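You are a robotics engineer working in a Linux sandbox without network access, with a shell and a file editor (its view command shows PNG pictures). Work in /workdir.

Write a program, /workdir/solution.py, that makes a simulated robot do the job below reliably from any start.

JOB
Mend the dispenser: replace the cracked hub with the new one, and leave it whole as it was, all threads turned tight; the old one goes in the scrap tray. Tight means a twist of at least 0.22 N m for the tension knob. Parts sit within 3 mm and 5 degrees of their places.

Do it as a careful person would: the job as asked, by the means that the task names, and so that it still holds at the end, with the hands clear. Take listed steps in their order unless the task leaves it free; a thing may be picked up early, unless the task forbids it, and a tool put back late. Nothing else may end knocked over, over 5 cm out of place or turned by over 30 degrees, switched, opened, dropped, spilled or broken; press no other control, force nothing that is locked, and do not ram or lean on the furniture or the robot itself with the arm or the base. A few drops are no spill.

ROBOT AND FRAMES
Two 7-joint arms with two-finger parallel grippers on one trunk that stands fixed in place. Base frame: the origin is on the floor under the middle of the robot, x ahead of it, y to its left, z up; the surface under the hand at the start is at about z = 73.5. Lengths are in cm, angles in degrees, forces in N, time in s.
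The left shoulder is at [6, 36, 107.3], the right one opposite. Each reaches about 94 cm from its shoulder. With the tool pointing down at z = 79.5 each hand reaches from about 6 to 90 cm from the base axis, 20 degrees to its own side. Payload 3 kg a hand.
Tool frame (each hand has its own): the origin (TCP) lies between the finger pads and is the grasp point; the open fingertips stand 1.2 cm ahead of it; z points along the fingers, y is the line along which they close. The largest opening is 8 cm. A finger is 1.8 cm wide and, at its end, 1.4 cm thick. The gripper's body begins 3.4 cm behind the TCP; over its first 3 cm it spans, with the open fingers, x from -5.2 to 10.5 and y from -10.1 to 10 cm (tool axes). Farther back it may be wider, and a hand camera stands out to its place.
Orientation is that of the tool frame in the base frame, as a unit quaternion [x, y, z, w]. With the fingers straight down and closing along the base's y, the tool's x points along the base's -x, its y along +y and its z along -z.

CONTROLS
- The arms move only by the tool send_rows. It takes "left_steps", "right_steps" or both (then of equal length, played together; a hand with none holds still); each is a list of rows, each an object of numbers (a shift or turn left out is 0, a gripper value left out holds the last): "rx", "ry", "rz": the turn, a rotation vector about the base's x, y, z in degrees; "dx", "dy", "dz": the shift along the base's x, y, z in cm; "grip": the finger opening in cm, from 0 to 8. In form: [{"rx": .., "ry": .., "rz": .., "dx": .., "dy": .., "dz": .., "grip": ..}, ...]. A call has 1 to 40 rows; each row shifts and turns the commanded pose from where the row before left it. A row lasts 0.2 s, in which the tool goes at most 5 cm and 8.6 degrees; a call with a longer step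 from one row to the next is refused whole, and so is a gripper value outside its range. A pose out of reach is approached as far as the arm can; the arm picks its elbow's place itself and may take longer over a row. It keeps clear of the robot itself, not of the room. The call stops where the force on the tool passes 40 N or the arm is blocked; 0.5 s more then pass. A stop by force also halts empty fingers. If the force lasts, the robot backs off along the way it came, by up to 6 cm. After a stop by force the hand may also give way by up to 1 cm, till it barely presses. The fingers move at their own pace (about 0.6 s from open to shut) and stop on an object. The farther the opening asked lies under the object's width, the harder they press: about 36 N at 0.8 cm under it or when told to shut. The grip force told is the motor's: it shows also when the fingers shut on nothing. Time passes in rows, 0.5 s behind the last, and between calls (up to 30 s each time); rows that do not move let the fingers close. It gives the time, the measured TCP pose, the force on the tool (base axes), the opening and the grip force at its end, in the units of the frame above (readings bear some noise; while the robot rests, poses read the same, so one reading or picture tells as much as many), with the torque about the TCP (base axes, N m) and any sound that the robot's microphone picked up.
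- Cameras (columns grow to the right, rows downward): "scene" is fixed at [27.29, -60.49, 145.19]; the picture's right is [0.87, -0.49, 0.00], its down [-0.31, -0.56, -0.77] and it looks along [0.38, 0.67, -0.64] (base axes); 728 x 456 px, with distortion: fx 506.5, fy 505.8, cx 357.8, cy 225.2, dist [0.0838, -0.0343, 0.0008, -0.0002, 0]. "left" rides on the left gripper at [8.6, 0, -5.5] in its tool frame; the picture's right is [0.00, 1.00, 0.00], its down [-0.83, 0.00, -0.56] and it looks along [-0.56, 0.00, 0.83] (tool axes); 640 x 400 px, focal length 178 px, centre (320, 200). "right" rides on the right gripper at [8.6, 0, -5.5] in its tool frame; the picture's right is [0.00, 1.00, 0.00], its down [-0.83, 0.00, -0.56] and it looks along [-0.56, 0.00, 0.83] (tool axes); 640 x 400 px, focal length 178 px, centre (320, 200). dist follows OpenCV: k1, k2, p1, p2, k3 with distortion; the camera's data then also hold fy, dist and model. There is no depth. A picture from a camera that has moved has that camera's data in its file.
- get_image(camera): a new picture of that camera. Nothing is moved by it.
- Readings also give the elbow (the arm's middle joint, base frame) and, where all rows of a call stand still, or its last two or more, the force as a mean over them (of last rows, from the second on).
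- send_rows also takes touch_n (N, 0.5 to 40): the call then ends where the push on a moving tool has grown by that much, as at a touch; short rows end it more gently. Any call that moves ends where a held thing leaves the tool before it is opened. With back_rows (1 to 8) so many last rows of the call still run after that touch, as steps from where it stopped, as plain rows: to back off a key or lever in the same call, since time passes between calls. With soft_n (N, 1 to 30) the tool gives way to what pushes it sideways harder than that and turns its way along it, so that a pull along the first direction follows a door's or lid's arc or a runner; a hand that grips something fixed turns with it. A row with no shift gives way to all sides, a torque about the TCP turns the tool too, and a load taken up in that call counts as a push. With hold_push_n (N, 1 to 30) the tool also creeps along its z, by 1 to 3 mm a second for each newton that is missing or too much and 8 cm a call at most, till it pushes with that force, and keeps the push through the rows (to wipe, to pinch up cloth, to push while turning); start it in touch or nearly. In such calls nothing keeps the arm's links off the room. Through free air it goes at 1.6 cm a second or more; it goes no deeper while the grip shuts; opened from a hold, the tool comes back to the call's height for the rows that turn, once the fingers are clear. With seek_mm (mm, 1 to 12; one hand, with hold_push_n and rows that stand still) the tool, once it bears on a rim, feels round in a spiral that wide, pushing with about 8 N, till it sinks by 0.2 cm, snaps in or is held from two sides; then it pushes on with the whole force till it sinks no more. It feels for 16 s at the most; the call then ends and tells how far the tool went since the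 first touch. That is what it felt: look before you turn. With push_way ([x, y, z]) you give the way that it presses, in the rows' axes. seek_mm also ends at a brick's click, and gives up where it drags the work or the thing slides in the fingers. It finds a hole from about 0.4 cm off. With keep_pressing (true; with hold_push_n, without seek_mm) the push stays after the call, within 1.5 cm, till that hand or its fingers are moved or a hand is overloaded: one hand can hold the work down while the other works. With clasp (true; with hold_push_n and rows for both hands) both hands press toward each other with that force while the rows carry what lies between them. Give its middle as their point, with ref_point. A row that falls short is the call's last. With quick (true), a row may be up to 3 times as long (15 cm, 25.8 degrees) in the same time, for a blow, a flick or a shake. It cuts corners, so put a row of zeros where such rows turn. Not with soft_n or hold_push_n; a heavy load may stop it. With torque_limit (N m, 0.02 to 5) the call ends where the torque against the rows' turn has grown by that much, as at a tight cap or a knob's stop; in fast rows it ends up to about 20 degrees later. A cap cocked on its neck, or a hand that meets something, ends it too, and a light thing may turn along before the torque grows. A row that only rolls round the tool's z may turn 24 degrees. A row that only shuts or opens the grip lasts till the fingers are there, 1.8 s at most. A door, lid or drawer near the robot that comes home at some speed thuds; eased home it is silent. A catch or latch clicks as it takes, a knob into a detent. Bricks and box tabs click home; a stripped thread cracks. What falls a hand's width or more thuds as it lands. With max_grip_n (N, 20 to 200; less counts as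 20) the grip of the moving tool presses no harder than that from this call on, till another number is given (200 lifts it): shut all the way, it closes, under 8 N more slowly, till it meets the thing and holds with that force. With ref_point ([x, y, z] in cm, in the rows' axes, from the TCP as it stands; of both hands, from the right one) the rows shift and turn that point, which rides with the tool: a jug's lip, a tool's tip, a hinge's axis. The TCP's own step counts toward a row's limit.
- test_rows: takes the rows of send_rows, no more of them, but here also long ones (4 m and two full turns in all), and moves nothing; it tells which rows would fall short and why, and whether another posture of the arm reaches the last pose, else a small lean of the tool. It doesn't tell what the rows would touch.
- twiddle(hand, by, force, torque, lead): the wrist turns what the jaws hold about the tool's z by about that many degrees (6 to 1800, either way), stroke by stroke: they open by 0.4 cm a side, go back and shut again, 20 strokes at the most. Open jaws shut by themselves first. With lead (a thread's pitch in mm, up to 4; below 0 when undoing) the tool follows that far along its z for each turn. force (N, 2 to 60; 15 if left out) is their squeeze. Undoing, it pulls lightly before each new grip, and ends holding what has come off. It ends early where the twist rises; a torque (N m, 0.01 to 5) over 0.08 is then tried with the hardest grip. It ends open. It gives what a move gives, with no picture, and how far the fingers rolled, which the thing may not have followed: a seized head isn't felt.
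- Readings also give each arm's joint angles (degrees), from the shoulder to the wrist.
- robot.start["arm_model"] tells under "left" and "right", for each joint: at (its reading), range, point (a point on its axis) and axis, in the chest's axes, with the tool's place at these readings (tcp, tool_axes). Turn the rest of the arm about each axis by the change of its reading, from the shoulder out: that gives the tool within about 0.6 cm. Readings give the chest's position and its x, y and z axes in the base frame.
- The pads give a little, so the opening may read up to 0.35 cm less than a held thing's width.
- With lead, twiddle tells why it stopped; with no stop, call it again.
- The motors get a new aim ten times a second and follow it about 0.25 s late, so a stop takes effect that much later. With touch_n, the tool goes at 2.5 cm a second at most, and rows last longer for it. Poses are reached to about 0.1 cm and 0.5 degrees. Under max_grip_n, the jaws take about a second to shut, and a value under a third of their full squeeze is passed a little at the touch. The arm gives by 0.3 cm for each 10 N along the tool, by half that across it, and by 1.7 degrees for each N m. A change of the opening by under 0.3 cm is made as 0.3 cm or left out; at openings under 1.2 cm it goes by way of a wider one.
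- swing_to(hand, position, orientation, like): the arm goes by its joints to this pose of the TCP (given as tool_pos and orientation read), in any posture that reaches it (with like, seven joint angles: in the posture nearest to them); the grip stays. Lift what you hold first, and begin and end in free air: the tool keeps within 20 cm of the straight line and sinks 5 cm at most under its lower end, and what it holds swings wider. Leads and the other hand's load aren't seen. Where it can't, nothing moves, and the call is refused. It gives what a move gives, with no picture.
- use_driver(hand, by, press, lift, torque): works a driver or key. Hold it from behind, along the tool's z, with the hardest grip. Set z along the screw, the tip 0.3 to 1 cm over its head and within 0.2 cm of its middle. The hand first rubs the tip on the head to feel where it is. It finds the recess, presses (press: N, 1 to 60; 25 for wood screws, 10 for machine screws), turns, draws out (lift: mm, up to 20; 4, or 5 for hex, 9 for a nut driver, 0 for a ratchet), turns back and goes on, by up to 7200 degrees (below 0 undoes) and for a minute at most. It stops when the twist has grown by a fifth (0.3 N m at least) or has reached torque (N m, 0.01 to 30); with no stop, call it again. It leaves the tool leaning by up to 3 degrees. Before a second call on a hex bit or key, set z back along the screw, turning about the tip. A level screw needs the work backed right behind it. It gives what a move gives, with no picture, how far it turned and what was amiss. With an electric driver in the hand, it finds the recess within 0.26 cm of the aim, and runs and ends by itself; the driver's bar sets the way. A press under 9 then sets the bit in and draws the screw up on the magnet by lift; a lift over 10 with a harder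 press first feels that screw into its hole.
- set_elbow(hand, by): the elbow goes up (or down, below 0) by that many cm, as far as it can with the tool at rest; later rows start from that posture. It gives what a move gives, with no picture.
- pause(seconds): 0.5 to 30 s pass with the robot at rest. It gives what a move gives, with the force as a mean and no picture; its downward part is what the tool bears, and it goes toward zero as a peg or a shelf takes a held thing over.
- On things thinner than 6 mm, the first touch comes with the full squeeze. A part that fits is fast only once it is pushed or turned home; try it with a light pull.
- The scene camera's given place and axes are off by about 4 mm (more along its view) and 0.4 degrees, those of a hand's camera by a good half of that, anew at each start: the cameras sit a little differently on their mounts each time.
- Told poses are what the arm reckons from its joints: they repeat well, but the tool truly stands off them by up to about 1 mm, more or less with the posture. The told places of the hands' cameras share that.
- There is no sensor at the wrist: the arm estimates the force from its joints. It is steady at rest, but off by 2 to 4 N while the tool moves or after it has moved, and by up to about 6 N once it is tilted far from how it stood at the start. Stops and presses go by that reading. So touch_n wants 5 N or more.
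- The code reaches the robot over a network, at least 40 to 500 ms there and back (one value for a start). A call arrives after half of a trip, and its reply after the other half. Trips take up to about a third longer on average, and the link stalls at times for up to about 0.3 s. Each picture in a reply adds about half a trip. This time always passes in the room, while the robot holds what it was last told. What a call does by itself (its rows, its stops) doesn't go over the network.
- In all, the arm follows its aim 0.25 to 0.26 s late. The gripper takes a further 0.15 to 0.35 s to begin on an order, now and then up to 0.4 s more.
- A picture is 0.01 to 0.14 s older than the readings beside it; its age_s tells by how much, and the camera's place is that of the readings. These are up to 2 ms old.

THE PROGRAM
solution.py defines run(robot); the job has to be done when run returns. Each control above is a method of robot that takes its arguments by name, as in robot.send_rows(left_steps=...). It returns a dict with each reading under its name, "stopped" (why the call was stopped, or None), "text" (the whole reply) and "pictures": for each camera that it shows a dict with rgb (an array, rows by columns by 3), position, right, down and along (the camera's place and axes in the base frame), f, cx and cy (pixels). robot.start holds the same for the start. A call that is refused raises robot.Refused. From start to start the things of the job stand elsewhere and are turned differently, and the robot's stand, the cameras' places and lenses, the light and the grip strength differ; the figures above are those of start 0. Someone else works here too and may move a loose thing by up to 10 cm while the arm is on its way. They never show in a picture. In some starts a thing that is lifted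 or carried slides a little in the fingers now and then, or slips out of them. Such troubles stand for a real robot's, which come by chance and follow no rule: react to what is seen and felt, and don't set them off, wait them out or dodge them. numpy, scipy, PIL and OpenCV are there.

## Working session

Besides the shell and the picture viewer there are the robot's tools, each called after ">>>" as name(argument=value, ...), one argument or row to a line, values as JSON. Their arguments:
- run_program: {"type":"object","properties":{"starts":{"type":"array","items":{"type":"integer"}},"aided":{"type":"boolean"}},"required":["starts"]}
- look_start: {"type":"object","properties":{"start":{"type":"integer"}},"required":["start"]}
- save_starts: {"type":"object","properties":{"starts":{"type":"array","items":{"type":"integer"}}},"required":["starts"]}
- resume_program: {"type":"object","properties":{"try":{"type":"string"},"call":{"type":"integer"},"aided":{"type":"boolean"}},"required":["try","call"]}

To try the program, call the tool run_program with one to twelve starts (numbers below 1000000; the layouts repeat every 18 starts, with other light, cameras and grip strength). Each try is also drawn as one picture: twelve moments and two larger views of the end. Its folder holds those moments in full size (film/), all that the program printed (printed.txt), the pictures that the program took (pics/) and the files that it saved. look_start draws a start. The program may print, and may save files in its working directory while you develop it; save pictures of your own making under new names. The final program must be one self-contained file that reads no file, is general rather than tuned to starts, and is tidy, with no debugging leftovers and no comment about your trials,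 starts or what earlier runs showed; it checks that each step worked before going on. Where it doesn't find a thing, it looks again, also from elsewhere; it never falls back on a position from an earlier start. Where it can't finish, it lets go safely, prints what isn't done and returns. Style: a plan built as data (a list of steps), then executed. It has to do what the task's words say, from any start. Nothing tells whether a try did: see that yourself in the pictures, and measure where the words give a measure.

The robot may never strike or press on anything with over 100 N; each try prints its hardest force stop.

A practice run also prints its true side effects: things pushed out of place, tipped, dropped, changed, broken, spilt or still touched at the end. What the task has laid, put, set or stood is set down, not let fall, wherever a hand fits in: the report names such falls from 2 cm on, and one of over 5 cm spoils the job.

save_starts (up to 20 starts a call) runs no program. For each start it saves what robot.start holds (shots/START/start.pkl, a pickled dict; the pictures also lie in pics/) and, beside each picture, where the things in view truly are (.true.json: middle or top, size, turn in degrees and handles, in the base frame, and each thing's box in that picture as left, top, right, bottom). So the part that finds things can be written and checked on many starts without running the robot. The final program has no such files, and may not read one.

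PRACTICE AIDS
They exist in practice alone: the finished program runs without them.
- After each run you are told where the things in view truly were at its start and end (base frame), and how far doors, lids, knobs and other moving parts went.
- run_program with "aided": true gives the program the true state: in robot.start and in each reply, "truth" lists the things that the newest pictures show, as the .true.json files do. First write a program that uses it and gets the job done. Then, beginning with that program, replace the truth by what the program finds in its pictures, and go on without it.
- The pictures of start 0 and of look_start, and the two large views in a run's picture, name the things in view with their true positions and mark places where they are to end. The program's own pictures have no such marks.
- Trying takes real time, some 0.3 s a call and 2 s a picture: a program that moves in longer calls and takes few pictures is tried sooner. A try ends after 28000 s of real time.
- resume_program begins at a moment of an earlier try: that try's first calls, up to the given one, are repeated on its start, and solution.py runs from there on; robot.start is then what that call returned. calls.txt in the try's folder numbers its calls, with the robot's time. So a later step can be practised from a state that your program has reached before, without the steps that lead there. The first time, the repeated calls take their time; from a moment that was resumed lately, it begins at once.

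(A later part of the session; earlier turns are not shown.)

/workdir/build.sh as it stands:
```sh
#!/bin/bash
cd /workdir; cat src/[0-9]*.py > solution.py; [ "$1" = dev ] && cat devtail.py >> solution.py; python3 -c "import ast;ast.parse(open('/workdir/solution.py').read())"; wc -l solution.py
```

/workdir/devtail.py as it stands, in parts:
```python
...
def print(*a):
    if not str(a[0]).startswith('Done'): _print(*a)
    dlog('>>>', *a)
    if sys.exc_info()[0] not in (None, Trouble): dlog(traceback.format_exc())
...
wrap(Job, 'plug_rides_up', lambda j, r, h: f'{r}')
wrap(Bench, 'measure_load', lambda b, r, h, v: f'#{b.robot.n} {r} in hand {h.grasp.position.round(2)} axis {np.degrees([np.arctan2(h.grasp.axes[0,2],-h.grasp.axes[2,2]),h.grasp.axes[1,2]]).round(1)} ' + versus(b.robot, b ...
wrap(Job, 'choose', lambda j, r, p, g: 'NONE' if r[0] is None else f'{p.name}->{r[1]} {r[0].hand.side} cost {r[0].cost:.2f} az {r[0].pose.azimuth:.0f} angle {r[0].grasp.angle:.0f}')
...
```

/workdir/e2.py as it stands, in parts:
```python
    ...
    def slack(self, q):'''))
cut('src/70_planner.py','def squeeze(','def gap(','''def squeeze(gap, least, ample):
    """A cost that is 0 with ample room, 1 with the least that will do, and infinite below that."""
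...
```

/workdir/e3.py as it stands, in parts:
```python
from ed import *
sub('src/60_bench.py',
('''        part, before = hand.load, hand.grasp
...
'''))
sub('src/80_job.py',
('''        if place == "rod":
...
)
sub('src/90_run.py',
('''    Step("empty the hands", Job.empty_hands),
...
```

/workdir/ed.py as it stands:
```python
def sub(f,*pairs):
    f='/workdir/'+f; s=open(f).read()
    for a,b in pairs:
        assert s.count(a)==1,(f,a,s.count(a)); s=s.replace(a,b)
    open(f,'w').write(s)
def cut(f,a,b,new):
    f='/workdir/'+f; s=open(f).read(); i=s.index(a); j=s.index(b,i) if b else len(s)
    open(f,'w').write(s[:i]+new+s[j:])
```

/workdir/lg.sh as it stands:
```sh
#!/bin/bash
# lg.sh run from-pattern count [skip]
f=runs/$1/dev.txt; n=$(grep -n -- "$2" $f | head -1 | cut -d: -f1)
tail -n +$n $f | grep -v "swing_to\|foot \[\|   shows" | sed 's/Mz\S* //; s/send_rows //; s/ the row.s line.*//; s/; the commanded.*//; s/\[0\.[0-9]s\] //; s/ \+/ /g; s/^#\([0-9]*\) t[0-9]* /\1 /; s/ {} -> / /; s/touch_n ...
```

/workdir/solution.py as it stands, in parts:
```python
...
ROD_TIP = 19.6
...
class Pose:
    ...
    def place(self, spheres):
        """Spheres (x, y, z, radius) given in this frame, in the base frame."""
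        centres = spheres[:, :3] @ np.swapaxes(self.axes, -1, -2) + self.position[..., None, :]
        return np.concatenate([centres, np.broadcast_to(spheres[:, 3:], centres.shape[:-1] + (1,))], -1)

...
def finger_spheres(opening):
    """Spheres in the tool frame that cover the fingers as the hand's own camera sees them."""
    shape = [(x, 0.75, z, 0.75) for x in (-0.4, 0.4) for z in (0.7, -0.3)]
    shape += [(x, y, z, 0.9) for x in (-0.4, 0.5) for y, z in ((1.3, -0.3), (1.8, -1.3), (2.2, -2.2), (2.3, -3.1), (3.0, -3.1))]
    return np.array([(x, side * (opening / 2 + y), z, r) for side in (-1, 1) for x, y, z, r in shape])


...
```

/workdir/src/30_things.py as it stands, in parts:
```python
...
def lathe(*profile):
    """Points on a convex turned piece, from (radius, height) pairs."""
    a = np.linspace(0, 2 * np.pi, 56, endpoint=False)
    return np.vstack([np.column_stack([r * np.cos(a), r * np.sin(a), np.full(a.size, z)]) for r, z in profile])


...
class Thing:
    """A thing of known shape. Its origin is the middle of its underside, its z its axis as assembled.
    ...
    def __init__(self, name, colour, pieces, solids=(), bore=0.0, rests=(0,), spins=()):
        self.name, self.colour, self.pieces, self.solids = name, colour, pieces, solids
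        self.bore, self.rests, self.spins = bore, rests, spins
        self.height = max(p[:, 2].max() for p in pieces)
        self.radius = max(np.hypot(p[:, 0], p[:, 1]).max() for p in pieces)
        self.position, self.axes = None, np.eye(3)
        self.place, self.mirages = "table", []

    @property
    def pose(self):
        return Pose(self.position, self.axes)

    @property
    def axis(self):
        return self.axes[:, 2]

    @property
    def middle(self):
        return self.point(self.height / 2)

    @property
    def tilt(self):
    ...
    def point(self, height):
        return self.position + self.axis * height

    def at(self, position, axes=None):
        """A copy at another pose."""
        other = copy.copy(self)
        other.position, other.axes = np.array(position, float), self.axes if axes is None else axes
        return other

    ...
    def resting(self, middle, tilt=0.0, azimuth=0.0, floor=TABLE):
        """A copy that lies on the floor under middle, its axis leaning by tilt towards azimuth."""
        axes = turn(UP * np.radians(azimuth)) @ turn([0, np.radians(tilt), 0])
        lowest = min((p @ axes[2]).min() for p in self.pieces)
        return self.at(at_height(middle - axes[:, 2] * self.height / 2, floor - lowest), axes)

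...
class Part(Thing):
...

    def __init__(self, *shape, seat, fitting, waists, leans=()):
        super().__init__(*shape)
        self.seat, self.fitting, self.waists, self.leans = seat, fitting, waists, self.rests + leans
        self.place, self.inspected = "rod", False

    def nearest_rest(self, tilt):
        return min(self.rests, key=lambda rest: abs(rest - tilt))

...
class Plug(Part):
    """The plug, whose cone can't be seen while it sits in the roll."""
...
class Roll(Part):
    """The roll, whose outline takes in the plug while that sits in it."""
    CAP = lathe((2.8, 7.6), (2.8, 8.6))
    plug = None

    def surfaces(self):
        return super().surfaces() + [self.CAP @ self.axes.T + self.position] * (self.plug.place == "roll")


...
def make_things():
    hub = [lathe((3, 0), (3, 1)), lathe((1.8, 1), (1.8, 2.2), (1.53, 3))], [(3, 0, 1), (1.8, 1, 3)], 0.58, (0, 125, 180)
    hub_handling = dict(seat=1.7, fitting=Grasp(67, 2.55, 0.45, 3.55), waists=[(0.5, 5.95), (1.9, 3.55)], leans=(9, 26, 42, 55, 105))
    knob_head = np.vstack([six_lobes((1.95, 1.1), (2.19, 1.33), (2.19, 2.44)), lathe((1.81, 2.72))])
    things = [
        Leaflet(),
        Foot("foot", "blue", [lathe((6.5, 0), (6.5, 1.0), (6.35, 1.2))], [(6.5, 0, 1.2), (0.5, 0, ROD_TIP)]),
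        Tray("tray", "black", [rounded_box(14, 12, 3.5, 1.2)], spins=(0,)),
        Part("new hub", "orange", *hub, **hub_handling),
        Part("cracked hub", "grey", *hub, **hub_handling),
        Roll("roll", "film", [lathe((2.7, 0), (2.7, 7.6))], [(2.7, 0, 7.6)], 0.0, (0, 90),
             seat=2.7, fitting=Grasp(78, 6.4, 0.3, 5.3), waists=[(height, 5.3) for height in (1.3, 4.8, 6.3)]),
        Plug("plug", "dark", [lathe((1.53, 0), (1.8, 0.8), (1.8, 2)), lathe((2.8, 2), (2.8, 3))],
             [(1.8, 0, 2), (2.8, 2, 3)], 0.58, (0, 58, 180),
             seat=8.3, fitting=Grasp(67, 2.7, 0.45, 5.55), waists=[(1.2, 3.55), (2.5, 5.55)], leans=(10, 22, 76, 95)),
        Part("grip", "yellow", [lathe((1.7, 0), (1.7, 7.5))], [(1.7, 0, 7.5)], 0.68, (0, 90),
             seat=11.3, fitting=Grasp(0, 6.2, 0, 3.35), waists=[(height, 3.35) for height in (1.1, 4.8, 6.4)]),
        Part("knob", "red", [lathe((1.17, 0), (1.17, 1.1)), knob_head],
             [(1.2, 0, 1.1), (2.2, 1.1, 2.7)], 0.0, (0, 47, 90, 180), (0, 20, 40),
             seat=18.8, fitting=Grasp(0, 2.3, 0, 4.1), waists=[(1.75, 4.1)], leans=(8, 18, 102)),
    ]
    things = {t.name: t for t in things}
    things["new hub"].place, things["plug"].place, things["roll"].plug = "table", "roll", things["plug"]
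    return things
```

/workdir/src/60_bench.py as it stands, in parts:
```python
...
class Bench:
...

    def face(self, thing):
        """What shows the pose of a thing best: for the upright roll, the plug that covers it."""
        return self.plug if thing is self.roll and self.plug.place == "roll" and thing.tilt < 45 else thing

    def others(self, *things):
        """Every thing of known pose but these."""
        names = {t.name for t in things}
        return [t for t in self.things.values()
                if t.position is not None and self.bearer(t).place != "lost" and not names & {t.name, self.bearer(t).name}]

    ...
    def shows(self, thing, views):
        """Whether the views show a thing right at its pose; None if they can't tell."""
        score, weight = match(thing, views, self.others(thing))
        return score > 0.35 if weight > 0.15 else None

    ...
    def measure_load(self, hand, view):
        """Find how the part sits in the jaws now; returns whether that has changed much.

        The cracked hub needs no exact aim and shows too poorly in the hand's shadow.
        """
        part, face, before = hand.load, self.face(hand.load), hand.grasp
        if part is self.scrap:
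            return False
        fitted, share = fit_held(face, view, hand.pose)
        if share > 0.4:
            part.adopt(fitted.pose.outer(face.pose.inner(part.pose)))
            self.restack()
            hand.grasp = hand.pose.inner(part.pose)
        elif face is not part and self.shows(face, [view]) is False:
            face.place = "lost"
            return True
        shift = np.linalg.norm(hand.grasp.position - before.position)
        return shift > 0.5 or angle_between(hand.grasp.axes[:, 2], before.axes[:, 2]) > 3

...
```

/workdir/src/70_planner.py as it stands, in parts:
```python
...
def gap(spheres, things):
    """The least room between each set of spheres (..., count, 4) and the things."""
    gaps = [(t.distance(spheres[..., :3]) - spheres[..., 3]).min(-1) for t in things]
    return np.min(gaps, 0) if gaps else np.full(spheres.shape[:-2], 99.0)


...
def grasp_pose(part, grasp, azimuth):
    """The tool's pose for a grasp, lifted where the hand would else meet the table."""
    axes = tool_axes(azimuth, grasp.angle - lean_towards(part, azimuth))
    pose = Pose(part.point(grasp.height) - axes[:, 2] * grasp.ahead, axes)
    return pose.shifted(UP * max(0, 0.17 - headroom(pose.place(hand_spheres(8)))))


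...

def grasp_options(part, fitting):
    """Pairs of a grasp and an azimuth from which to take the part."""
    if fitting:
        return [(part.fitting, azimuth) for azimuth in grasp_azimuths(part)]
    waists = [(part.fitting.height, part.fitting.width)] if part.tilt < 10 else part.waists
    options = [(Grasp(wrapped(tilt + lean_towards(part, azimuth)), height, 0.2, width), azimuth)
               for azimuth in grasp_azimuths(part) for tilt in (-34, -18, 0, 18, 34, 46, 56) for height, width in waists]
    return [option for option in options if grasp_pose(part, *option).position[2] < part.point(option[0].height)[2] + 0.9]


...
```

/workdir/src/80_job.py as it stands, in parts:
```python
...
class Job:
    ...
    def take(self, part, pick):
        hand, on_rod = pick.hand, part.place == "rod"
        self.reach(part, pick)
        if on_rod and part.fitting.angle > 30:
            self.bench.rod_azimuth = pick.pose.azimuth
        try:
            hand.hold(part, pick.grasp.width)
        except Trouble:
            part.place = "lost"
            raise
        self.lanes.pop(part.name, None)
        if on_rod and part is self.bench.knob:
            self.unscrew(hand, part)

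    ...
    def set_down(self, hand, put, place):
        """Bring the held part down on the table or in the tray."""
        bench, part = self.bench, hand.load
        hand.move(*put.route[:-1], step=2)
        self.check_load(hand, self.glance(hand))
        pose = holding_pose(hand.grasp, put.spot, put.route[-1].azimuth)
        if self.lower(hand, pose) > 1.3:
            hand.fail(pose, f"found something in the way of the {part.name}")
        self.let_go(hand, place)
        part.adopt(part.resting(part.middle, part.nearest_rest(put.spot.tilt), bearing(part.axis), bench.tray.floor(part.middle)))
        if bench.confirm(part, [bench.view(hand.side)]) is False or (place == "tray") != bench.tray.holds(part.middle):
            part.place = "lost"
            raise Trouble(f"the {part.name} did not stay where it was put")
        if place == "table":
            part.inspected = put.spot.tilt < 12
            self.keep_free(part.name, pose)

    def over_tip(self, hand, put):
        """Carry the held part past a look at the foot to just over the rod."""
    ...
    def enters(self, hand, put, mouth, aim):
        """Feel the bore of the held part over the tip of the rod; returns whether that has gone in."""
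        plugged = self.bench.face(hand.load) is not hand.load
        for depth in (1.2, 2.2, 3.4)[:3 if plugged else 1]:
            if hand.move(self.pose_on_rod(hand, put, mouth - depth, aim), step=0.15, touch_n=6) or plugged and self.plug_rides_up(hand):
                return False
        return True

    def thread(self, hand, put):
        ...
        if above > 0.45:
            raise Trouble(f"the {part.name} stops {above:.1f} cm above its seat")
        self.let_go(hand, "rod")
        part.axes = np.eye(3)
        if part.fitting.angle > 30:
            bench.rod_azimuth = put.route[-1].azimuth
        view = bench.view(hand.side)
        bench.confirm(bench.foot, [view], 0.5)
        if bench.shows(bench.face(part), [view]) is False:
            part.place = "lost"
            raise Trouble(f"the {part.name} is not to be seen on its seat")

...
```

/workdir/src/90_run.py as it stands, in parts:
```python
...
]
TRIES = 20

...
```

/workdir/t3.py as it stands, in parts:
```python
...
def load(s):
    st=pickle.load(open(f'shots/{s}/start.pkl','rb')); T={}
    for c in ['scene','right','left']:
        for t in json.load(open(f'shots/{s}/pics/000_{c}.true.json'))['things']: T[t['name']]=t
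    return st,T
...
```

```bash
cd /workdir; rm -rf src_v18; cp -r src src_v18; cat > e1.py <<'EOF'
from ed import *
sub('src/30_things.py',
('''    def nearest_rest(self, tilt):''',
'''    @property
    def mouth(self):
        """The height of its underside over the table at which its bore has to be in line on the way down."""
        return ROD_TIP

    def nearest_rest(self, tilt):'''),
('''    CAP = lathe((2.8, 7.6), (2.8, 8.6))
    plug = None

    def surfaces(self):
        return super().surfaces() + [self.CAP @ self.axes.T + self.position] * (self.plug.place == "roll")
''',
'''    CAP, RIM = lathe((2.8, 7.6), (2.8, 8.6)), lathe((2.7, 7.5), (2.7, 7.6))
    CORE, HUB_TOP = 2.05, 4.7
    plug = None

    @property
    def plugged(self):
        return self.plug.place == "roll"

    @property
    def mouth(self):
        return ROD_TIP - Plug.IN_ROLL if self.plugged else self.HUB_TOP

    def face(self):
        if self.tilt > 45:
            return self
        return self.plug if self.plugged else Thing(self.name, "green", [self.RIM], bore=self.CORE).at(self.position, self.axes)

    def surfaces(self):
        return super().surfaces() + [self.CAP @ self.axes.T + self.position] * self.plugged
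'''),
('''    def nearest_rest(self, tilt):''',
'''    def face(self):
        """What shows its pose best while it is held."""
        return self

    def nearest_rest(self, tilt):'''),
('''    def __init__(self, *shape, seat, fitting, waists, leans=()):''',
'''    plugged = False

    def __init__(self, *shape, seat, fitting, waists, leans=()):'''),
('''    """

    plugged = False
''','''    """
    plugged = False
'''),
('(1.9, 3.55)]','(2.25, 3.55)]'),
('waists=[(1.2, 3.55), (2.5, 5.55)]','waists=[(0.75, 3.55), (2.5, 5.55)]'),
)
cut('src/60_bench.py','    def face(self, thing):','    def others(','')
sub('src/60_bench.py',
('hand.load, self.face(hand.load), hand.grasp','hand.load, hand.load.face(), hand.grasp'),
('elif face is not part and self.shows','elif part.plugged and face is self.plug and self.shows'),
)
sub('src/70_planner.py',
('''    return [option for option in options if grasp_pose(part, *option).position[2] < part.point(option[0].height)[2] + 0.9]
''','''    return [option for option in options if pads_meet(part, *option)]
'''),
('''def grasp_options(part, fitting):''',
'''def pads_meet(part, grasp, azimuth):
    """Whether the pads get down to the place of a grasp, and shut on it without meeting a wider piece first."""
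    pose = grasp_pose(part, grasp, azimuth)
    pads = pose.place(finger_spheres(grasp.width + 0.8))
    return pose.position[2] < part.point(grasp.height)[2] + 0.9 and gap(pads, [part]) > 0


def grasp_options(part, fitting):'''),
)
sub('src/80_job.py',
('''        plugged = self.bench.face(hand.load) is not hand.load
''','''        plugged = hand.load.plugged
'''),
('''        bench, part = self.bench, hand.load
        mouth = ROD_TIP - Plug.IN_ROLL * (bench.face(part) is not part)
        self.over_tip(hand, put)
''','''        bench, part = self.bench, hand.load
        self.over_tip(hand, put)
        mouth = part.mouth
'''),
('bench.shows(bench.face(part), [view])','bench.shows(bench.plug if part.plugged else part, [view])'),
('''        except Trouble:
            part.place = "lost"
            raise
''','''        except Trouble:
            part.place = "lost"
            hand.shunned += [pick.pose] * (not on_rod)
            raise
'''),
)
sub('src/90_run.py',('TRIES = 20','TRIES = 30'))
sub('devtail.py',('b.face(h.load)','(b.plug if h.load.plugged else h.load)'))
EOF
python3 e1.py; ./build.sh dev; cat rl.py | head -40; cat > t26.py <<'EOF'
import solution as S, numpy as np
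from collections import Counter
T=S.make_things()
for n in ('new hub','roll','plug','grip','knob'):
    p=T[n]; p.place='table'
    for r in p.rests:
        q=p.resting(np.array([60.,0,0]),r,0); q.place='table'
        o=S.grasp_options(q,False)
        c={}
        for g,a in o: c.setdefault(g.height,set()).add(round(g.angle))
        print(n,r,{k:sorted(v) for k,v in c.items()})
EOF
python3 t26.py
```

```text
2038 solution.py
# load a run's log: views with hand state
from dev import *
def load_log(run):
    L=pickle.load(open(f'runs/{run}/log.pkl','rb')); st=L[0][2]
    arms={h:Arm(st['arm_model'][h],np.array(st['chest position']),st['chest axes']) for h in('left','right')}
    out={};last=st
    for n,(name,kw,r) in enumerate(L):
        if name=='get_image':
            c=kw['camera']; out[n]=(c,r,last)
        else: last=r
    def view(n,mount=np.zeros(6)):
        c,r,last=out[n]; p=dict(r['pictures'][c]); p['rgb']=cv2.imdecode(p['rgb'],1)
        S=[];F=np.zeros((0,4)); tool=None
        for h in arms:
            P=Pose(last[h+'_tool_pos'],Rotation.from_quat(last[h+'_orientation']).as_matrix()); w=last[h+'_gripper_width']
            if h==c:
                tool=camera_pose(p).outer(Hand.CAMERA.inner(Pose(np.zeros(3),np.eye(3)))); F=tool.place(finger_spheres(w))
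            else: S+=[arms[h].body(last[h+'_joint angles'])[0],P.place(hand_spheres(w))]
        v=View(p,c,np.vstack(S),mount,F); v.tool=tool; v.truth={t['name']:t for t in r.get('truth',[])}; v.n=n; v.q=last.get(c+'_joint angles'); v.w=last.get(c+'_gripper_width')
        return v
    return out,view
TN = {'foot': 'dispenser foot', 'new hub': 'hub', 'roll': 'green film roll', 'plug': 'black roll plug', 'grip': 'dispenser grip', 'knob': 'tension knob', 'cracked hub': 'cracked hub', 'tray': 'scrap tray'}
def true_things(v):
    X=make_things(); out={}
    for n,k in TN.items():
        t=v.truth.get(k)
        if t and 'centre' in t:
            x=X[n]; x.axes=turn(UP*np.radians(t['yaw'])) if n=='tray' else np.eye(3); x.position=np.array(t['centre'])-UP*(9.8 if n=='foot' else x.height/2)
            if n in('foot','tray'): x.position[2]=TABLE
            out[n]=x
    return out
if __name__=='__main__':
    from mont import mont
    out,view=load_log(sys.argv[1]); ns=eval(sys.argv[2])
    mont([np.ascontiguousarray(view(n).rgb[...,::-1].astype(np.uint8)) for n in ns],int(sys.argv[3]) if len(sys.argv)>3 else 3,'v/z.png',float(sys.argv[4]) if len(sys.argv)>4 else 0.7,ns)
new hub 0 {2.55: [-34, -18, 0, 18, 34, 46, 56]}
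new hub 125 {0.5: [-179, -159, -143, -125, -107, -91, -79, -69, 91, 107, 125, 143, 159, 171], 2.25: [-79, 91]}
new hub 180 {0.5: [-180, -162, -146, -134, -124, 146, 162]}
roll 0 {6.4: [-34, -18, 0, 18, 34, 46, 56]}
roll 90 {1.3: [-124, -108, -90, -72, -56, -44, -34, 56, 72, 90, 108, 124, 136, 146], 4.8: [-124, -108, -90, -72, -56, -44, -34, 56, 72, 90, 108, 124, 136, 146], 6.3: [-124, -108, -90, -72, -56, -44, -34, 56, 72, 90, 108, 124, 136, 146]}
plug 0 {2.7: [-34, -18, 0, 18, 34, 46, 56]}
plug 58 {2.5: [-92, -76, -58, -40, -24, -12, -2, 24, 40, 58, 76, 92, 104, 114], 0.75: [-92, -76, 76, 92, 104]}
plug 180 {0.75: [-180], 2.5: [-180]}
grip 0 {6.2: [-34, -18, 0, 18, 34, 46, 56]}
grip 90 {1.1: [-124, -108, -90, -72, -56, -44, -34, 56, 72, 90, 108, 124, 136, 146], 4.8: [-124, -108, -90, -72, -56, -44, -34, 56, 72, 90, 108, 124, 136, 146], 6.4: [-124, -108, -90, -72, -56, -44, -34, 56, 72, 90, 108, 124, 136, 146]}
knob 0 {2.3: [-34, -18, 0, 18, 34, 46, 56]}
knob 47 {1.75: [-81, -65, -47, -29, -13, -1, 9, 13, 29, 47, 65, 81, 93, 103]}
knob 90 {1.75: [-124, -108, -90, -72, -56, -44, -34, 56, 72, 90, 108, 124, 136, 146]}
knob 180 {1.75: [-180, -162, -146, -134, 146, 162]}
```

```bash
cd /workdir; sed -i 's/(2.25, 3.55)\]/(2.4, 3.55)]/; s/(0.75, 3.55), (2.5/(0.5, 3.55), (2.5/' src/30_things.py; ./build.sh dev; python3 t26.py | grep "hub\|plug"; cat tmc.py | head -70
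```

```text
2038 solution.py
new hub 0 {2.55: [-34, -18, 0, 18, 34, 46, 56]}
new hub 125 {0.5: [-179, -159, -143, -125, -107, -91, -79, -69, 91, 107, 125, 143, 159, 171], 2.4: [-179, -107, -91, -79, -69, 91, 107, 125, 159, 171]}
new hub 180 {0.5: [-180, -162, -146, -134, -124, 146, 162]}
plug 0 {2.7: [-34, -18, 0, 18, 34, 46, 56]}
plug 58 {0.5: [-92, -76, -58, -40, -24, -12, -2, 24, 40, 58, 76, 92, 104, 114], 2.5: [-92, -76, -58, -40, -24, -12, -2, 24, 40, 58, 76, 92, 104, 114]}
plug 180 {0.5: [-180, -162, -146, -134, -124, 146, 162], 2.5: [-180]}
# Monte Carlo: moved or toppled parts at the refit stage
from tplan import *
import copy,os
def state(job):
    b=job.bench
    return {n:(t.position.copy(),t.axes.copy(),t.place) for n,t in b.things.items()},dict(job.lanes),None
def restore(job,s):
    for n,(p,a,pl) in s[0].items(): t=job.bench.things[n]; t.position,t.axes,t.place=p.copy(),a.copy(),pl
    job.lanes=dict(s[1]); job.detours=defaultdict(list)
def scatter(b,part,rng,centre,reach,tilt,clear):
    for k in range(200):
        p=centre+heading(rng.uniform(0,360))*reach*np.sqrt(rng.uniform(0.05,1))
        c=part.resting(p,tilt,rng.uniform(-180,180))
        S=c.pose.place(c.spheres())
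        oth=[o for o in b.others(part) if not (o is b.plug and b.plug.place=='roll' and part is b.roll)]
        if gap(S,oth)>clear and not b.tray.holds(c.middle-UP*0) and 38<p[0]: part.adopt(c); part.place='table'; b.restack(); return True
    return False
def cases(s,seed,only=None):
    job,b=setup(s); stages={}; out=[]
    for step in PLAN[2:]:
        stages[step.arguments]=state(job); 
        if not sim(job,*step.arguments,out): print(s,'BASE',out)
    for i,(name,goal,kind) in enumerate([('new hub','rod',0),('roll','rod',0),('grip','rod',0),('knob','rod',0),('new hub','rod',125),('new hub','rod',180),('roll','rod',90),('plug','rod',58),('plug','rod',180),('plug','rod',0),('grip','rod',90),('knob','rod',47),('knob','rod',180),('cracked hub','tray',0),('cracked hub','tray',125),('cracked hub','tray',180),('knob','rod',90)]):
        if only is not None and i not in only: continue
        rng=np.random.default_rng([s,seed,i])
        restore(job,stages[(name,goal)]); part=b.things[name]
        home=stages[('roll','rod')][0]['roll'][0] if name=='plug' else b.tray.position if name=='cracked hub' else part.position
        moved=kind==0 and name not in('plug','cracked hub')
        centre=home if moved else home+(b.foot.position-home)*rng.uniform(0,1)
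        if not scatter(b,part,rng,centre,10 if moved else 12,kind,2.0 if moved else 0.3): continue
        yield job,b,i,name,goal,kind
if __name__=='__main__':
  for s in eval(sys.argv[1]):
    for job,b,i,name,goal,kind in cases(s,int(sys.argv[2]),eval(sys.argv[3]) if len(sys.argv)>3 else None):
        part=b.things[name]; t0=time.time(); out=[]; S=part.pose.place(part.spheres())
        near=min(b.others(part),key=lambda o:gap(S,[o])); d=f'{s} c{i} {name} t{kind} at {part.middle[:2].round(0)} az {bearing(part.axis):.0f} near {near.name} {gap(S,[near]):.1f}'
        ok=sim(job,name,goal,out)
        print('OK  ' if ok else 'FAIL',d,' | '.join(out),'%.0fs'%(time.time()-t0),flush=True)
```

```bash
cd /workdir; ./build.sh dev; cat inject.py >> solution.py
```

```text
2038 solution.py
```

>>> run_program(
  starts=[42,46,47,48,49,50],
  aided=true,
)

```text
start 42: the program ran to its end; ended at 803 s after 288 calls; force stops 0; side effects: none; picture: runs/023_start42/film.png
truly, at the start (base frame, cm): dispenser foot middle [72.2, 19.6, 83.3], turned -145.0 degrees; hub middle [75.6, -0.5, 75.0], turned -158.0 degrees; green film roll middle [72.2, 19.6, 80.0], turned -145.0 degrees; black roll plug middle [72.2, 19.6, 83.3], turned -145.0 degrees; dispenser grip middle [72.2, 19.6, 88.5], turned -145.0 degrees; tension knob middle [72.2, 19.6, 93.6], turned -145.0 degrees; cracked hub middle [72.2, 19.6, 76.7], turned -145.0 degrees; scrap top [66.0, -16.0, 73.9], turned -90.0 degrees; scrap tray middle [66.0, -16.0, 75.2], turned -90.0 degrees
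truly, at the end (base frame, cm): dispenser foot middle [72.3, 19.6, 83.3], turned -147.0 degrees; hub middle [72.3, 19.6, 76.7], turned 155.0 degrees; green film roll middle [72.3, 19.6, 80.0], turned 175.0 degrees; black roll plug middle [72.3, 19.6, 83.3], turned -145.0 degrees; dispenser grip middle [72.3, 19.6, 88.5], turned -39.0 degrees; tension knob middle [72.3, 19.6, 93.6], turned -91.0 degrees; cracked hub middle [66.0, -16.2, 75.4], turned -146.0 degrees; scrap top [66.0, -16.0, 73.9], turned -90.0 degrees
(practice drop of the new hub, turned 3)
While trying to fit the new hub: dropped.
(practice drop of the knob, turned 48)
While trying to screw the knob on tight: dropped.

start 46: the program ran to its end; ended at 1081 s after 490 calls; force stops 0; side effects: none; picture: runs/023_start46/film.png
truly, at the start (base frame, cm): dispenser foot middle [60.4, 8.1, 83.3], turned -114.0 degrees; hub middle [68.7, -7.6, 75.0], turned 84.0 degrees; green film roll middle [60.4, 8.1, 80.0], turned -114.0 degrees; black roll plug middle [60.4, 8.1, 83.3], turned -114.0 degrees; dispenser grip middle [60.4, 8.1, 88.5], turned -114.0 degrees; tension knob middle [60.3, 8.1, 93.6], turned -114.0 degrees; cracked hub middle [60.4, 8.1, 76.7], turned -114.0 degrees; scrap top [56.0, -26.0, 73.9], turned -90.0 degrees; scrap tray middle [56.0, -26.0, 75.2], turned -90.0 degrees
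truly, at the end (base frame, cm): dispenser foot middle [60.3, 8.1, 83.3], turned -114.0 degrees; hub middle [60.4, 8.1, 76.7], turned 54.0 degrees; green film roll middle [60.3, 8.1, 80.0], turned -97.0 degrees; black roll plug middle [60.3, 8.0, 83.3], turned -79.0 degrees; dispenser grip middle [60.4, 8.1, 88.5], turned -28.0 degrees; tension knob middle [38.7, 47.3, 74.8], turned -175.0 degrees; cracked hub middle [56.1, -25.6, 75.4], turned -114.0 degrees; scrap top [56.0, -26.0, 73.9], turned -90.0 degrees
 trying to screw the knob on tight: the knob is not where it was.
The knob has been moved.
While trying to screw the knob on tight: things are no longer where the move was planned for.
While trying to screw the knob on tight: the knob is not where it was.
The knob has been moved.
While trying to screw the knob on tight: things are no longer where the move was planned for.
While trying to screw the knob on tight: the knob is not where it was.
The knob has been moved.
While trying to screw the knob on tight: things are no longer where the move was planned for.
While trying to screw the knob on tight: the knob is not where it was.
The knob has been moved.
While trying to screw the knob on tight: things are no longer where the move was planned for.
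While trying to screw the knob on tight: the knob is not where it was.
The knob has been moved.
While trying to screw the knob on tight: things are no longer where the move was planned for.
While trying to screw the knob on tight: the knob is not where it was.
The knob has been moved.
While trying to screw the knob on tight: things are no longer where the move was planned for.
While trying to screw the knob on tight: the knob is not where it was.
The knob has been moved.
While trying to screw the knob on tight: things are no longer where the move was planned for.
While trying to screw the knob on tight: the knob is not where it was.
The knob has been moved.
While trying to screw the knob on tight: things are no longer where the move was planned for.
While trying to screw the knob on tight: the knob is not where it was.
The knob has been moved.
While trying to screw the knob on tight: things are no longer where the move was planned for.
While trying to screw the knob on tight: the knob is not where it was.
The knob has been moved.
While trying to screw the knob on tight: things are no longer where the move was planned for.
While trying to screw the knob on tight: the knob is not where it was.
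The knob has been moved.
While trying to screw the knob on tight: things are no longer where the move was planned for.
While trying to screw the knob on tight: the knob is not where it was.
The knob has been moved.
While trying to screw the knob on tight: things are no longer where the move was planned for.
While trying to screw the knob on tight: the knob is not where it was.
The knob has been moved.
While trying to screw the knob on tight: things are no longer where the move was planned for.
Not done: screw the knob on tight.

start 47: the program ran to its end; ended at 903 s after 334 calls; force stops 0; side effects: none; picture: runs/023_start47/film.png
truly, at the start (base frame, cm): dispenser foot middle [69.2, 10.0, 83.3], turned -72.0 degrees; hub middle [79.7, -6.4, 75.0], turned -38.0 degrees; green film roll middle [69.2, 10.0, 80.0], turned -72.0 degrees; black roll plug middle [69.2, 10.0, 83.3], turned -72.0 degrees; dispenser grip middle [69.2, 10.0, 88.5], turned -72.0 degrees; tension knob middle [69.2, 10.0, 93.6], turned -72.0 degrees; cracked hub middle [69.2, 10.0, 76.7], turned -72.0 degrees; scrap top [66.0, -16.0, 73.9], turned -90.0 degrees; scrap tray middle [66.0, -16.0, 75.2], turned -90.0 degrees
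truly, at the end (base frame, cm): dispenser foot middle [69.2, 10.0, 83.3], turned -73.0 degrees; hub middle [69.2, 10.1, 76.7], turned -37.0 degrees; green film roll middle [69.3, 10.0, 80.0], turned -97.0 degrees; black roll plug middle [69.2, 10.0, 83.3], turned -56.0 degrees; dispenser grip middle [69.2, 10.1, 88.5], turned -37.0 degrees; tension knob middle [69.2, 10.0, 93.6], turned -14.0 degrees; cracked hub middle [66.5, -16.3, 75.4], turned -71.0 degrees; scrap top [66.0, -16.0, 73.9], turned -90.0 degrees
(practice drop of the new hub, turned 3)
While trying to fit the new hub: dropped.
While trying to fit the new hub: the new hub has slipped out of the jaws.
(practice drop of the grip, turned 24)
While trying to fit the grip: dropped.

start 48: the program ran to its end; ended at 816 s after 288 calls; force stops 0; side effects: none; picture: runs/023_start48/film.png
truly, at the start (base frame, cm): dispenser foot middle [64.2, 8.3, 83.3], turned -99.0 degrees; hub middle [85.5, 19.0, 75.0], turned 138.0 degrees; green film roll middle [64.2, 8.3, 80.0], turned -99.0 degrees; black roll plug middle [64.2, 8.3, 83.3], turned -99.0 degrees; dispenser grip middle [64.2, 8.3, 88.5], turned -99.0 degrees; tension knob middle [64.2, 8.3, 93.6], turned -99.0 degrees; cracked hub middle [64.2, 8.3, 76.7], turned -99.0 degrees; scrap top [66.0, -16.0, 73.9], turned -90.0 degrees; scrap tray middle [66.0, -16.0, 75.2], turned -90.0 degrees
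truly, at the end (base frame, cm): dispenser foot middle [64.2, 8.4, 83.3], turned -105.0 degrees; hub middle [64.2, 8.3, 76.7], turned 61.0 degrees; green film roll middle [64.2, 8.3, 80.0], turned -127.0 degrees; black roll plug middle [64.1, 8.4, 83.3], turned -92.0 degrees; dispenser grip middle [64.1, 8.4, 88.5], turned -8.0 degrees; tension knob middle [64.2, 8.4, 93.6], turned -44.0 degrees; cracked hub middle [65.9, -16.0, 75.4], turned -105.0 degrees; scrap top [66.0, -16.0, 73.9], turned -90.0 degrees
(practice drop of the new hub, turned 29)
While trying to fit the new hub: dropped.
(practice drop of the roll, turned 38)
While trying to fit the roll: dropped.

start 49: the program ran to its end; ended at 1448 s after 591 calls; force stops 0; side effects: fd plug is still touched; picture: runs/023_start49/film.png
truly, at the start (base frame, cm): dispenser foot middle [67.2, -1.6, 83.3], turned -73.0 degrees; hub middle [87.1, -10.4, 75.0], turned -88.0 degrees; green film roll middle [67.2, -1.6, 80.0], turned -73.0 degrees; black roll plug middle [67.2, -1.6, 83.3], turned -73.0 degrees; dispenser grip middle [67.2, -1.6, 88.5], turned -73.0 degrees; tension knob middle [67.2, -1.6, 93.6], turned -73.0 degrees; cracked hub middle [67.2, -1.6, 76.7], turned -73.0 degrees; scrap top [71.0, -26.0, 73.9], turned -90.0 degrees
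truly, at the end (base frame, cm): dispenser foot middle [67.2, -1.6, 83.3], turned -73.0 degrees; hub middle [67.1, -1.7, 76.7], turned -162.0 degrees; green film roll middle [57.4, 28.9, 76.2], turned -8.0 degrees; black roll plug middle [44.0, 38.1, 76.8], turned 31.0 degrees; dispenser grip middle [52.9, -40.1, 77.2], turned 156.0 degrees; tension knob middle [50.1, -13.0, 74.8], turned 121.0 degrees; cracked hub middle [70.9, -26.2, 75.4], turned -76.0 degrees; scrap top [71.0, -26.0, 73.9], turned -90.0 degrees
roll finds nothing to rest on.
While trying to put down what is still held: the roll finds nothing to rest on.
While trying to put down what is still held: the roll finds nothing to rest on.
While trying to put down what is still held: the roll finds nothing to rest on.
While trying to put down what is still held: the roll finds nothing to rest on.
While trying to put down what is still held: the roll finds nothing to rest on.
While trying to put down what is still held: the roll finds nothing to rest on.
The plug has been moved.
While trying to put down what is still held: things are no longer where the move was planned for.
While trying to put down what is still held: the roll finds nothing to rest on.
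While trying to put down what is still held: the roll finds nothing to rest on.
While trying to put down what is still held: the roll finds nothing to rest on.
While trying to put down what is still held: the roll finds nothing to rest on.
While trying to put down what is still held: the roll finds nothing to rest on.
While trying to put down what is still held: the roll finds nothing to rest on.
While trying to put down what is still held: the roll finds nothing to rest on.
While trying to put down what is still held: the roll finds nothing to rest on.
While trying to put down what is still held: the roll finds nothing to rest on.
While trying to put down what is still held: the roll finds nothing to rest on.
While trying to put down what is still held: the roll finds nothing to rest on.
While trying to put down what is still held: the roll finds nothing to rest on.
While trying to put down what is still held: the roll finds nothing to rest on.
While trying to put down what is still held: the roll finds nothing to rest on.
While trying to put down what is still held: the roll finds nothing to rest on.
While trying to put down what is still held: the roll finds nothing to rest on.
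While trying to put down what is still held: the roll finds nothing to rest on.
While trying to put down what is still held: the roll finds nothing to rest on.
While trying to put down what is still held: the roll finds nothing to rest on.
While trying to put down what is still held: the roll finds nothing to rest on.
While trying to put down what is still held: the roll finds nothing to rest on.
While trying to put down what is still held: the roll finds nothing to rest on.
Not done: fit the roll; fit the plug; fit the grip; screw the knob on tight; put down what is still held.

start 50: the program ran to its end; ended at 985 s after 374 calls; force stops 0; side effects: none; picture: runs/023_start50/film.png
truly, at the start (base frame, cm): dispenser foot middle [72.4, 30.4, 83.3], turned -51.0 degrees; hub middle [69.0, 12.0, 75.0], turned 29.0 degrees; green film roll middle [72.4, 30.4, 80.0], turned -51.0 degrees; black roll plug middle [72.4, 30.4, 83.3], turned -51.0 degrees; dispenser grip middle [72.4, 30.4, 88.5], turned -51.0 degrees; tension knob middle [72.4, 30.4, 93.6], turned -51.0 degrees; cracked hub middle [72.4, 30.4, 76.7], turned -51.0 degrees; scrap top [71.0, -6.0, 73.9], turned -90.0 degrees; scrap tray middle [71.0, -6.0, 75.2], turned -90.0 degrees
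truly, at the end (base frame, cm): dispenser foot middle [72.4, 30.4, 83.3], turned -49.0 degrees; hub middle [72.4, 30.4, 76.7], turned -28.0 degrees; green film roll middle [72.5, 30.4, 80.0], turned 34.0 degrees; black roll plug middle [72.5, 30.3, 83.3], turned 74.0 degrees; dispenser grip middle [72.4, 30.4, 88.5], turned -151.0 degrees; tension knob middle [72.4, 30.4, 93.6], turned -169.0 degrees; cracked hub middle [71.1, -6.7, 75.4], turned -48.0 degrees; scrap top [71.0, -6.0, 73.9], turned -90.0 degrees
(practice drop of the new hub, turned 23)
While trying to fit the new hub: dropped.
While trying to fit the new hub: the new hub has slipped out of the jaws.
While trying to fit the new hub: the new hub has slipped out of the jaws.
(practice drop of the grip, turned 45)
While trying to fit the grip: dropped.
While trying to fit the grip: the left arm fell short of its aim.
While trying to fit the grip: the left arm fell short of its aim.
While trying to fit the grip: the left arm fell short of its aim.
While trying to fit the grip: the left arm fell short of its aim.
```

```bash
cd /workdir; grep -n ">>>" runs/023_start46/dev.txt | head -24 | cut -c1-130; ./lg.sh 023_start46 "practice drop of the knob" 44
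```

```text
6:>>> Done: find the things on the table.
25:>>> Done: check the cameras.
53:>>> Done: undo the knob and put it aside.
74:>>> Done: lift off the grip.
95:>>> Done: lift off the roll with its plug.
116:>>> Done: put the cracked hub in the scrap tray.
166:>>> Done: fit the new hub.
178:>>> (practice drop of the roll, turned 52)
181:>>> While trying to fit the roll: dropped.
244:>>> Done: fit the roll.
311:>>> Done: fit the plug.
341:>>> Done: fit the grip.
353:>>> (practice drop of the knob, turned 50)
356:>>> While trying to screw the knob on tight: dropped.
375:>>> While trying to screw the knob on tight: the knob is not where it was.
381:>>> The knob has been moved.
382:>>> While trying to screw the knob on tight: things are no longer where the move was planned for.
389:>>> While trying to screw the knob on tight: the knob is not where it was.
395:>>> The knob has been moved.
396:>>> While trying to screw the knob on tight: things are no longer where the move was planned for.
403:>>> While trying to screw the knob on tight: the knob is not where it was.
409:>>> The knob has been moved.
410:>>> While trying to screw the knob on tight: things are no longer where the move was planned for.
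417:>>> While trying to screw the knob on tight: the knob is not where it was.
>>> (practice drop of the knob, turned 50)
321 l 1 [50.1, 26.03, 81.78] F[-3.3, 0.2, 0.0] w7.99 
322 pause l 0 {'seconds': 1.5} -> [50.09, 26.03, 81.78] F[-3.0, 0.2, -0.1] w7.99 
>>> While trying to screw the knob on tight: dropped.
323 l 1 [50.1, 26.03, 81.77] F[-3.3, 0.3, -0.1] w7.99 
324 l 14 [54.51, 24.85, 106.51] F[-2.9, -0.5, 1.7] w7.99 
 search [9.3s] #327 True table plug:rod knob [38.59 47.48 74.86] tilt 180.0 err [-0.11 0.18 0.06] ttilt 180
329 l 8 [40.56, 49.76, 87.58] F[-0.4, -0.6, 0.0] w7.99 
331 l 11 [40.54, 49.73, 106.52] F[-1.2, -0.6, 0.1] w7.99 
333 l 8 [36.55, 53.13, 87.49] F[0.2, -0.9, 1.1] w7.99 
 search [3.8s] #334 True table plug:rod knob [38.75 47.36 74.86] tilt 180.0 err [0.05 0.06 0.06] ttilt 180
 inspect [4.0s] done
 choose [2.9s] knob->table left cost 0.19 az 30 angle 146
335 l 11 [36.56, 53.1, 106.58] F[-0.1, 0.4, 1.1] w7.99 
 confirm #338 True m[1. 1.13] knob [38.78 47.43 74.86] tilt 180.0 err [0.08 0.13 0.06] ttilt 180
339 l 11 [41.75, 49.17, 80.2] F[-1.9, -0.2, 0.8] w7.6 
 confirm #340 True m[0.5 1.8] knob [36.56 45.98 74.86] tilt 180.0 err [-2.14 -1.32 0.06] ttilt 180
>>> While trying to screw the knob on tight: the knob is not where it was.
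341 l 1 [41.75, 49.17, 80.21] F[-1.9, 0.0, 0.6] w7.99 
342 l 14 [41.75, 49.22, 106.53] F[-1.6, -0.9, -0.7] w7.99 
 choose [5.0s] knob->table left cost 0.19 az 30 angle 146
 confirm #345 True m[0.87 0.87] knob [38.76 47.44 74.86] tilt 180.0 err [0.06 0.14 0.06] ttilt 180
>>> The knob has been moved.
>>> While trying to screw the knob on tight: things are no longer where the move was planned for.
346 l 1 [39.58, 47.71, 106.49] F[-1.3, -0.2, 0.0] w7.99 
 choose [3.6s] knob->table left cost 0.19 az 30 angle 146
 confirm #349 True m[0.99 1.07] knob [38.83 47.42 74.86] tilt 180.0 err [0.13 0.12 0.06] ttilt 180
350 l 11 [41.83, 49.18, 80.23] F[-2.0, -1.0, 0.9] w7.6 
 confirm #351 True m[0.5 1.77] knob [36.31 45.91 74.86] tilt 180.0 err [-2.39 -1.39 0.06] ttilt 180
>>> While trying to screw the knob on tight: the knob is not where it was.
352 l 1 [41.83, 49.18, 80.23] F[-2.0, -1.0, 0.8] w7.99 
353 l 14 [41.87, 49.16, 106.49] F[-2.1, 0.5, -0.6] w7.99 
 choose [4.2s] knob->table left cost 0.19 az 30 angle 146
 confirm #356 True m[0.87 0.84] knob [38.73 47.39 74.86] tilt 180.0 err [0.03 0.09 0.06] ttilt 180
>>> The knob has been moved.
>>> While trying to screw the knob on tight: things are no longer where the move was planned for.
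357 l 1 [39.28, 47.66, 106.56] F[-2.3, -0.4, 0.4] w7.99 
 choose [3.1s] knob->table left cost 0.19 az 30 angle 146
 confirm #360 True m[1. 1.07] knob [38.8 47.43 74.86] tilt 180.0 err [0.1 0.13 0.06] ttilt 180
361 l 11 [41.82, 49.19, 80.26] F[-0.9, 0.4, 1.3] w7.6 
 confirm #362 True m[0.5 1.77] knob [36.38 45.85 74.86] tilt 180.0 err [-2.32 -1.45 0.06] ttilt 180
>>> While trying to screw the knob on tight: the knob is not where it was.
363 l 1 [41.8, 49.2, 80.24] F[-0.9, 0.1, 1.0] w7.99 
364 l 14 [41.86, 49.21, 106.51] F[-1.5, -0.2, 0.3] w7.99 
```

```bash
cd /workdir; ./lg.sh 023_start49 "practice drop" 100 | grep -v "^[0-9]* l [0-9]* \["
```

```text
>>> (practice drop of the roll, turned 41)
162 r 1 [56.01, 28.91, 86.01] F[1.1, 3.0, 0.4] w8.0 
163 pause r 0 {'seconds': 1.5} -> [56.01, 28.91, 86.0] F[1.1, 3.0, 0.5] w8.0 
>>> While trying to fit the roll: dropped.
164 r 1 [56.01, 28.91, 85.99] F[1.2, 2.8, 0.3] w8.0 
165 r 12 [55.96, 25.23, 106.49] F[0.5, 0.7, 2.0] w8.0 
 search [4.0s] #168 True table plug:lost roll [57.59 31.19 76.2 ] tilt 90.0 err [-0.01 0.09 0.1 ] ttilt 90
 search [4.2s] #171 True table plug:table plug [58. 34.3 75.61] tilt 58.0 err [-0.1 -0.4 -0.49] ttilt 83
173 r 8 [59.87, 25.62, 87.48] F[0.4, 2.0, 1.5] w8.0 
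175 r 11 [59.91, 25.61, 106.37] F[-0.1, 0.8, 2.4] w8.0 
177 r 8 [51.61, 31.99, 87.42] F[0.6, 1.8, 2.5] w8.0 
 search [1.2s] #178 True table plug:table roll [57.62 31.01 76.2 ] tilt 90.0 err [ 0.02 -0.09 0.1 ] ttilt 90
 inspect [1.4s] done
 choose [13.3s] roll->table left cost 0.98 az 84 angle 56
179 r 11 [51.63, 31.95, 106.34] F[-0.2, 3.0, 0.7] w8.0 
 confirm #183 True m[1. 0.7] roll [57.62 30.92 76.2 ] tilt 90.0 err [ 0.02 -0.18 0.1 ] ttilt 90
 confirm #185 True m[0.87 0.45] roll [57.77 32.67 76.2 ] tilt 90.0 err [0.17 1.57 0.1 ] ttilt 90
186 l 8 {'t': 9} -> [58.15, 36.01, 77.67] F[-0.8, 2.6, -0.7] w8.0 
187 l 7 {'t': 7} -> [58.09, 35.27, 76.41] F[0.6, 3.3, -0.4] w8.0 
 measure_load #190 False in hand [-5.28 0.04 3.79] axis [56. -0.1] roll [57.82 32.61 81.18] tilt 89.9 err [0.42 3.71 4.98] ttilt 90
 plan_put [1.5s] roll->table cost 0.91 az 84 spot [44. 29. 77.3] tilt 0
 confirm #193 False m[0. 2.95] plug [58. 34.3 75.61] tilt 58.0 err [14. 5.1 -8.89] ttilt 7
 search [3.3s] #193 False table plug:table plug
 measure_load #193 False in hand [-5.28 0.04 3.79] axis [56. -0.1] roll [43.98 29.11 82.37] tilt 0.1 err [-13.42 0.21 6.17] ttilt 90
194 l 9 {'t': 7} -> [43.92, 28.8, 80.66] F[0.1, 3.3, 0.8] w5.53 
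195 l 22 {'t': 6} -> [44.0, 28.76, 77.6] F[-0.8, 2.7, -0.3] w5.53 
>>> While trying to fit the roll: the roll finds nothing to rest on.
 measure_load #197 False in hand [-5.28 0.04 3.79] axis [56. -0.1] roll [44. 29.02 79.95] tilt 0.1 err [-13.4 0.12 3.75] ttilt 90
 plan_put roll->rod none
 plan_put [1.5s] roll->table cost 0.56 az 84 spot [44. 29. 77.3] tilt 0
 confirm #200 False m[0. 2.95] plug [58. 34.3 75.61] tilt 58.0 err [14. 5.2 -8.79] ttilt 7
 search [3.0s] #200 False table plug:table plug
 measure_load #200 False in hand [-5.28 0.04 3.79] axis [56. -0.1] roll [43.97 29. 82.3 ] tilt 0.1 err [-13.43 0.1 6.1 ] ttilt 90
201 l 9 {'t': 7} -> [43.99, 28.76, 80.66] F[-0.3, 0.7, 2.1] w5.53 
202 l 22 {'t': 6} -> [43.97, 28.76, 77.61] F[-1.0, 2.4, 0.6] w5.53 
>>> While trying to fit the roll: the roll finds nothing to rest on.
 measure_load #204 False in hand [-5.28 0.04 3.79] axis [56. -0.1] roll [43.99 29.02 79.87] tilt 0.1 err [-13.41 0.12 3.67] ttilt 90
 plan_put roll->rod none
 plan_put [1.7s] roll->table cost 0.56 az 84 spot [44. 29. 77.3] tilt 0
 confirm #207 False m[0. 2.95] plug [58. 34.3 75.61] tilt 58.0 err [14.1 5.2 -8.79] ttilt 7
 search [3.0s] #207 False table plug:table plug
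 measure_load #207 False in hand [-5.28 0.04 3.79] axis [56. -0.1] roll [43.93 29. 82.31] tilt 0.1 err [-13.47 0.1 6.11] ttilt 90
208 l 9 {'t': 7} -> [43.97, 28.8, 80.7] F[1.1, 0.6, 1.3] w5.53 
209 l 22 {'t': 6} -> [44.01, 28.76, 77.45] F[1.6, 3.3, 1.1] w5.53 
>>> While trying to fit the roll: the roll finds nothing to rest on.
 measure_load #211 False in hand [-5.28 0.04 3.79] axis [56. -0.1] roll [43.97 29.03 79.69] tilt 0.1 err [-13.43 0.13 3.49] ttilt 90
 plan_put roll->rod none
 plan_put [1.4s] roll->table cost 0.56 az 84 spot [44. 29. 77.3] tilt 0
 confirm #214 False m[0. 2.96] plug [58. 34.3 75.61] tilt 58.0 err [14.1 5.1 -8.79] ttilt 7
 search [3.5s] #214 False table plug:table plug
 measure_load #214 False in hand [-5.28 0.04 3.79] axis [56. -0.1] roll [43.93 29.03 82.28] tilt 0.1 err [-13.47 0.13 6.08] ttilt 90
215 l 9 {'t': 7} -> [43.97, 28.81, 80.65] F[-1.0, 0.2, 2.6] w5.53 
216 l 22 {'t': 6} -> [44.01, 28.76, 77.59] F[0.1, 3.7, 2.1] w5.53 
>>> While trying to fit the roll: the roll finds nothing to rest on.
 measure_load #218 False in hand [-5.28 0.04 3.79] axis [56. -0.1] roll [43.97 28.99 79.89] tilt 0.2 err [-13.43 0.09 3.69] ttilt 90
 plan_put roll->rod none
 plan_put [1.1s] roll->table cost 0.56 az 84 spot [44. 29. 77.3] tilt 0
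 confirm #221 False m[0. 2.96] plug [58. 34.3 75.61] tilt 58.0 err [14. 5.2 -8.79] ttilt 7
 search [2.1s] #221 False table plug:table plug
 measure_load #221 False in hand [-5.28 0.04 3.79] axis [56. -0.1] roll [44. 29. 82.3] tilt 0.2 err [-13.4 0.1 6.1] ttilt 90
222 l 9 {'t': 7} -> [44.03, 28.74, 80.74] F[-1.0, 1.0, 2.2] w5.53 
223 l 22 {'t': 6} -> [44.01, 28.78, 77.39] F[0.2, 1.7, 1.0] w5.53 
>>> While trying to fit the roll: the roll finds nothing to rest on.
 measure_load #225 False in hand [-5.28 0.04 3.79] axis [56. -0.1] roll [43.99 29.02 79.68] tilt 0.2 err [-13.41 0.12 3.48] ttilt 90
 plan_put roll->rod none
 plan_put [1.2s] roll->table cost 0.56 az 84 spot [44. 29. 77.3] tilt 0
 confirm #228 False m[0. 2.96] plug [58. 34.3 75.61] tilt 58.0 err [14. 5.1 -8.79] ttilt 7
 search [2.1s] #228 False table plug:table plug
 measure_load #228 False in hand [-5.28 0.04 3.79] axis [56. -0.1] roll [43.98 29.05 82.27] tilt 0.1 err [-13.42 0.15 6.07] ttilt 90
229 l 9 {'t': 7} -> [43.95, 28.77, 80.69] F[-2.2, 2.3, 0.6] w5.53 
230 l 22 {'t': 6} -> [43.97, 28.75, 77.42] F[-0.7, 2.2, 0.3] w5.53 
>>> While trying to fit the roll: the roll finds nothing to rest on.
 measure_load #232 False in hand [-5.28 0.04 3.79] axis [56. -0.1] roll [43.94 29.03 79.67] tilt 0.2 err [-13.46 0.13 3.47] ttilt 90
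 plan_put roll->rod none
 plan_put [1.5s] roll->table cost 0.56 az 84 spot [44. 29. 77.3] tilt 0
 confirm #235 False m[0. 2.96] plug [58. 34.3 75.61] tilt 58.0 err [14. 5.2 -8.79] ttilt 7
 search [2.2s] #235 False table plug:table plug
 measure_load #235 False in hand [-5.28 0.04 3.79] axis [56. -0.1] roll [43.97 29. 82.26] tilt 0.2 err [-13.43 0.1 6.06] ttilt 90
236 l 9 {'t': 7} -> [44.02, 28.79, 80.78] F[-0.4, 3.0, 3.3] w5.53 
237 l 22 {'t': 6} -> [44.0, 28.8, 77.44] F[-0.4, 2.8, 3.1] w5.53 
>>> While trying to fit the roll: the roll finds nothing to rest on.
 measure_load #239 False in hand [-5.28 0.04 3.79] axis [56. -0.1] roll [43.97 28.98 79.73] tilt 0.2 err [-13.43 0.08 3.53] ttilt 90
 plan_put roll->rod none
```

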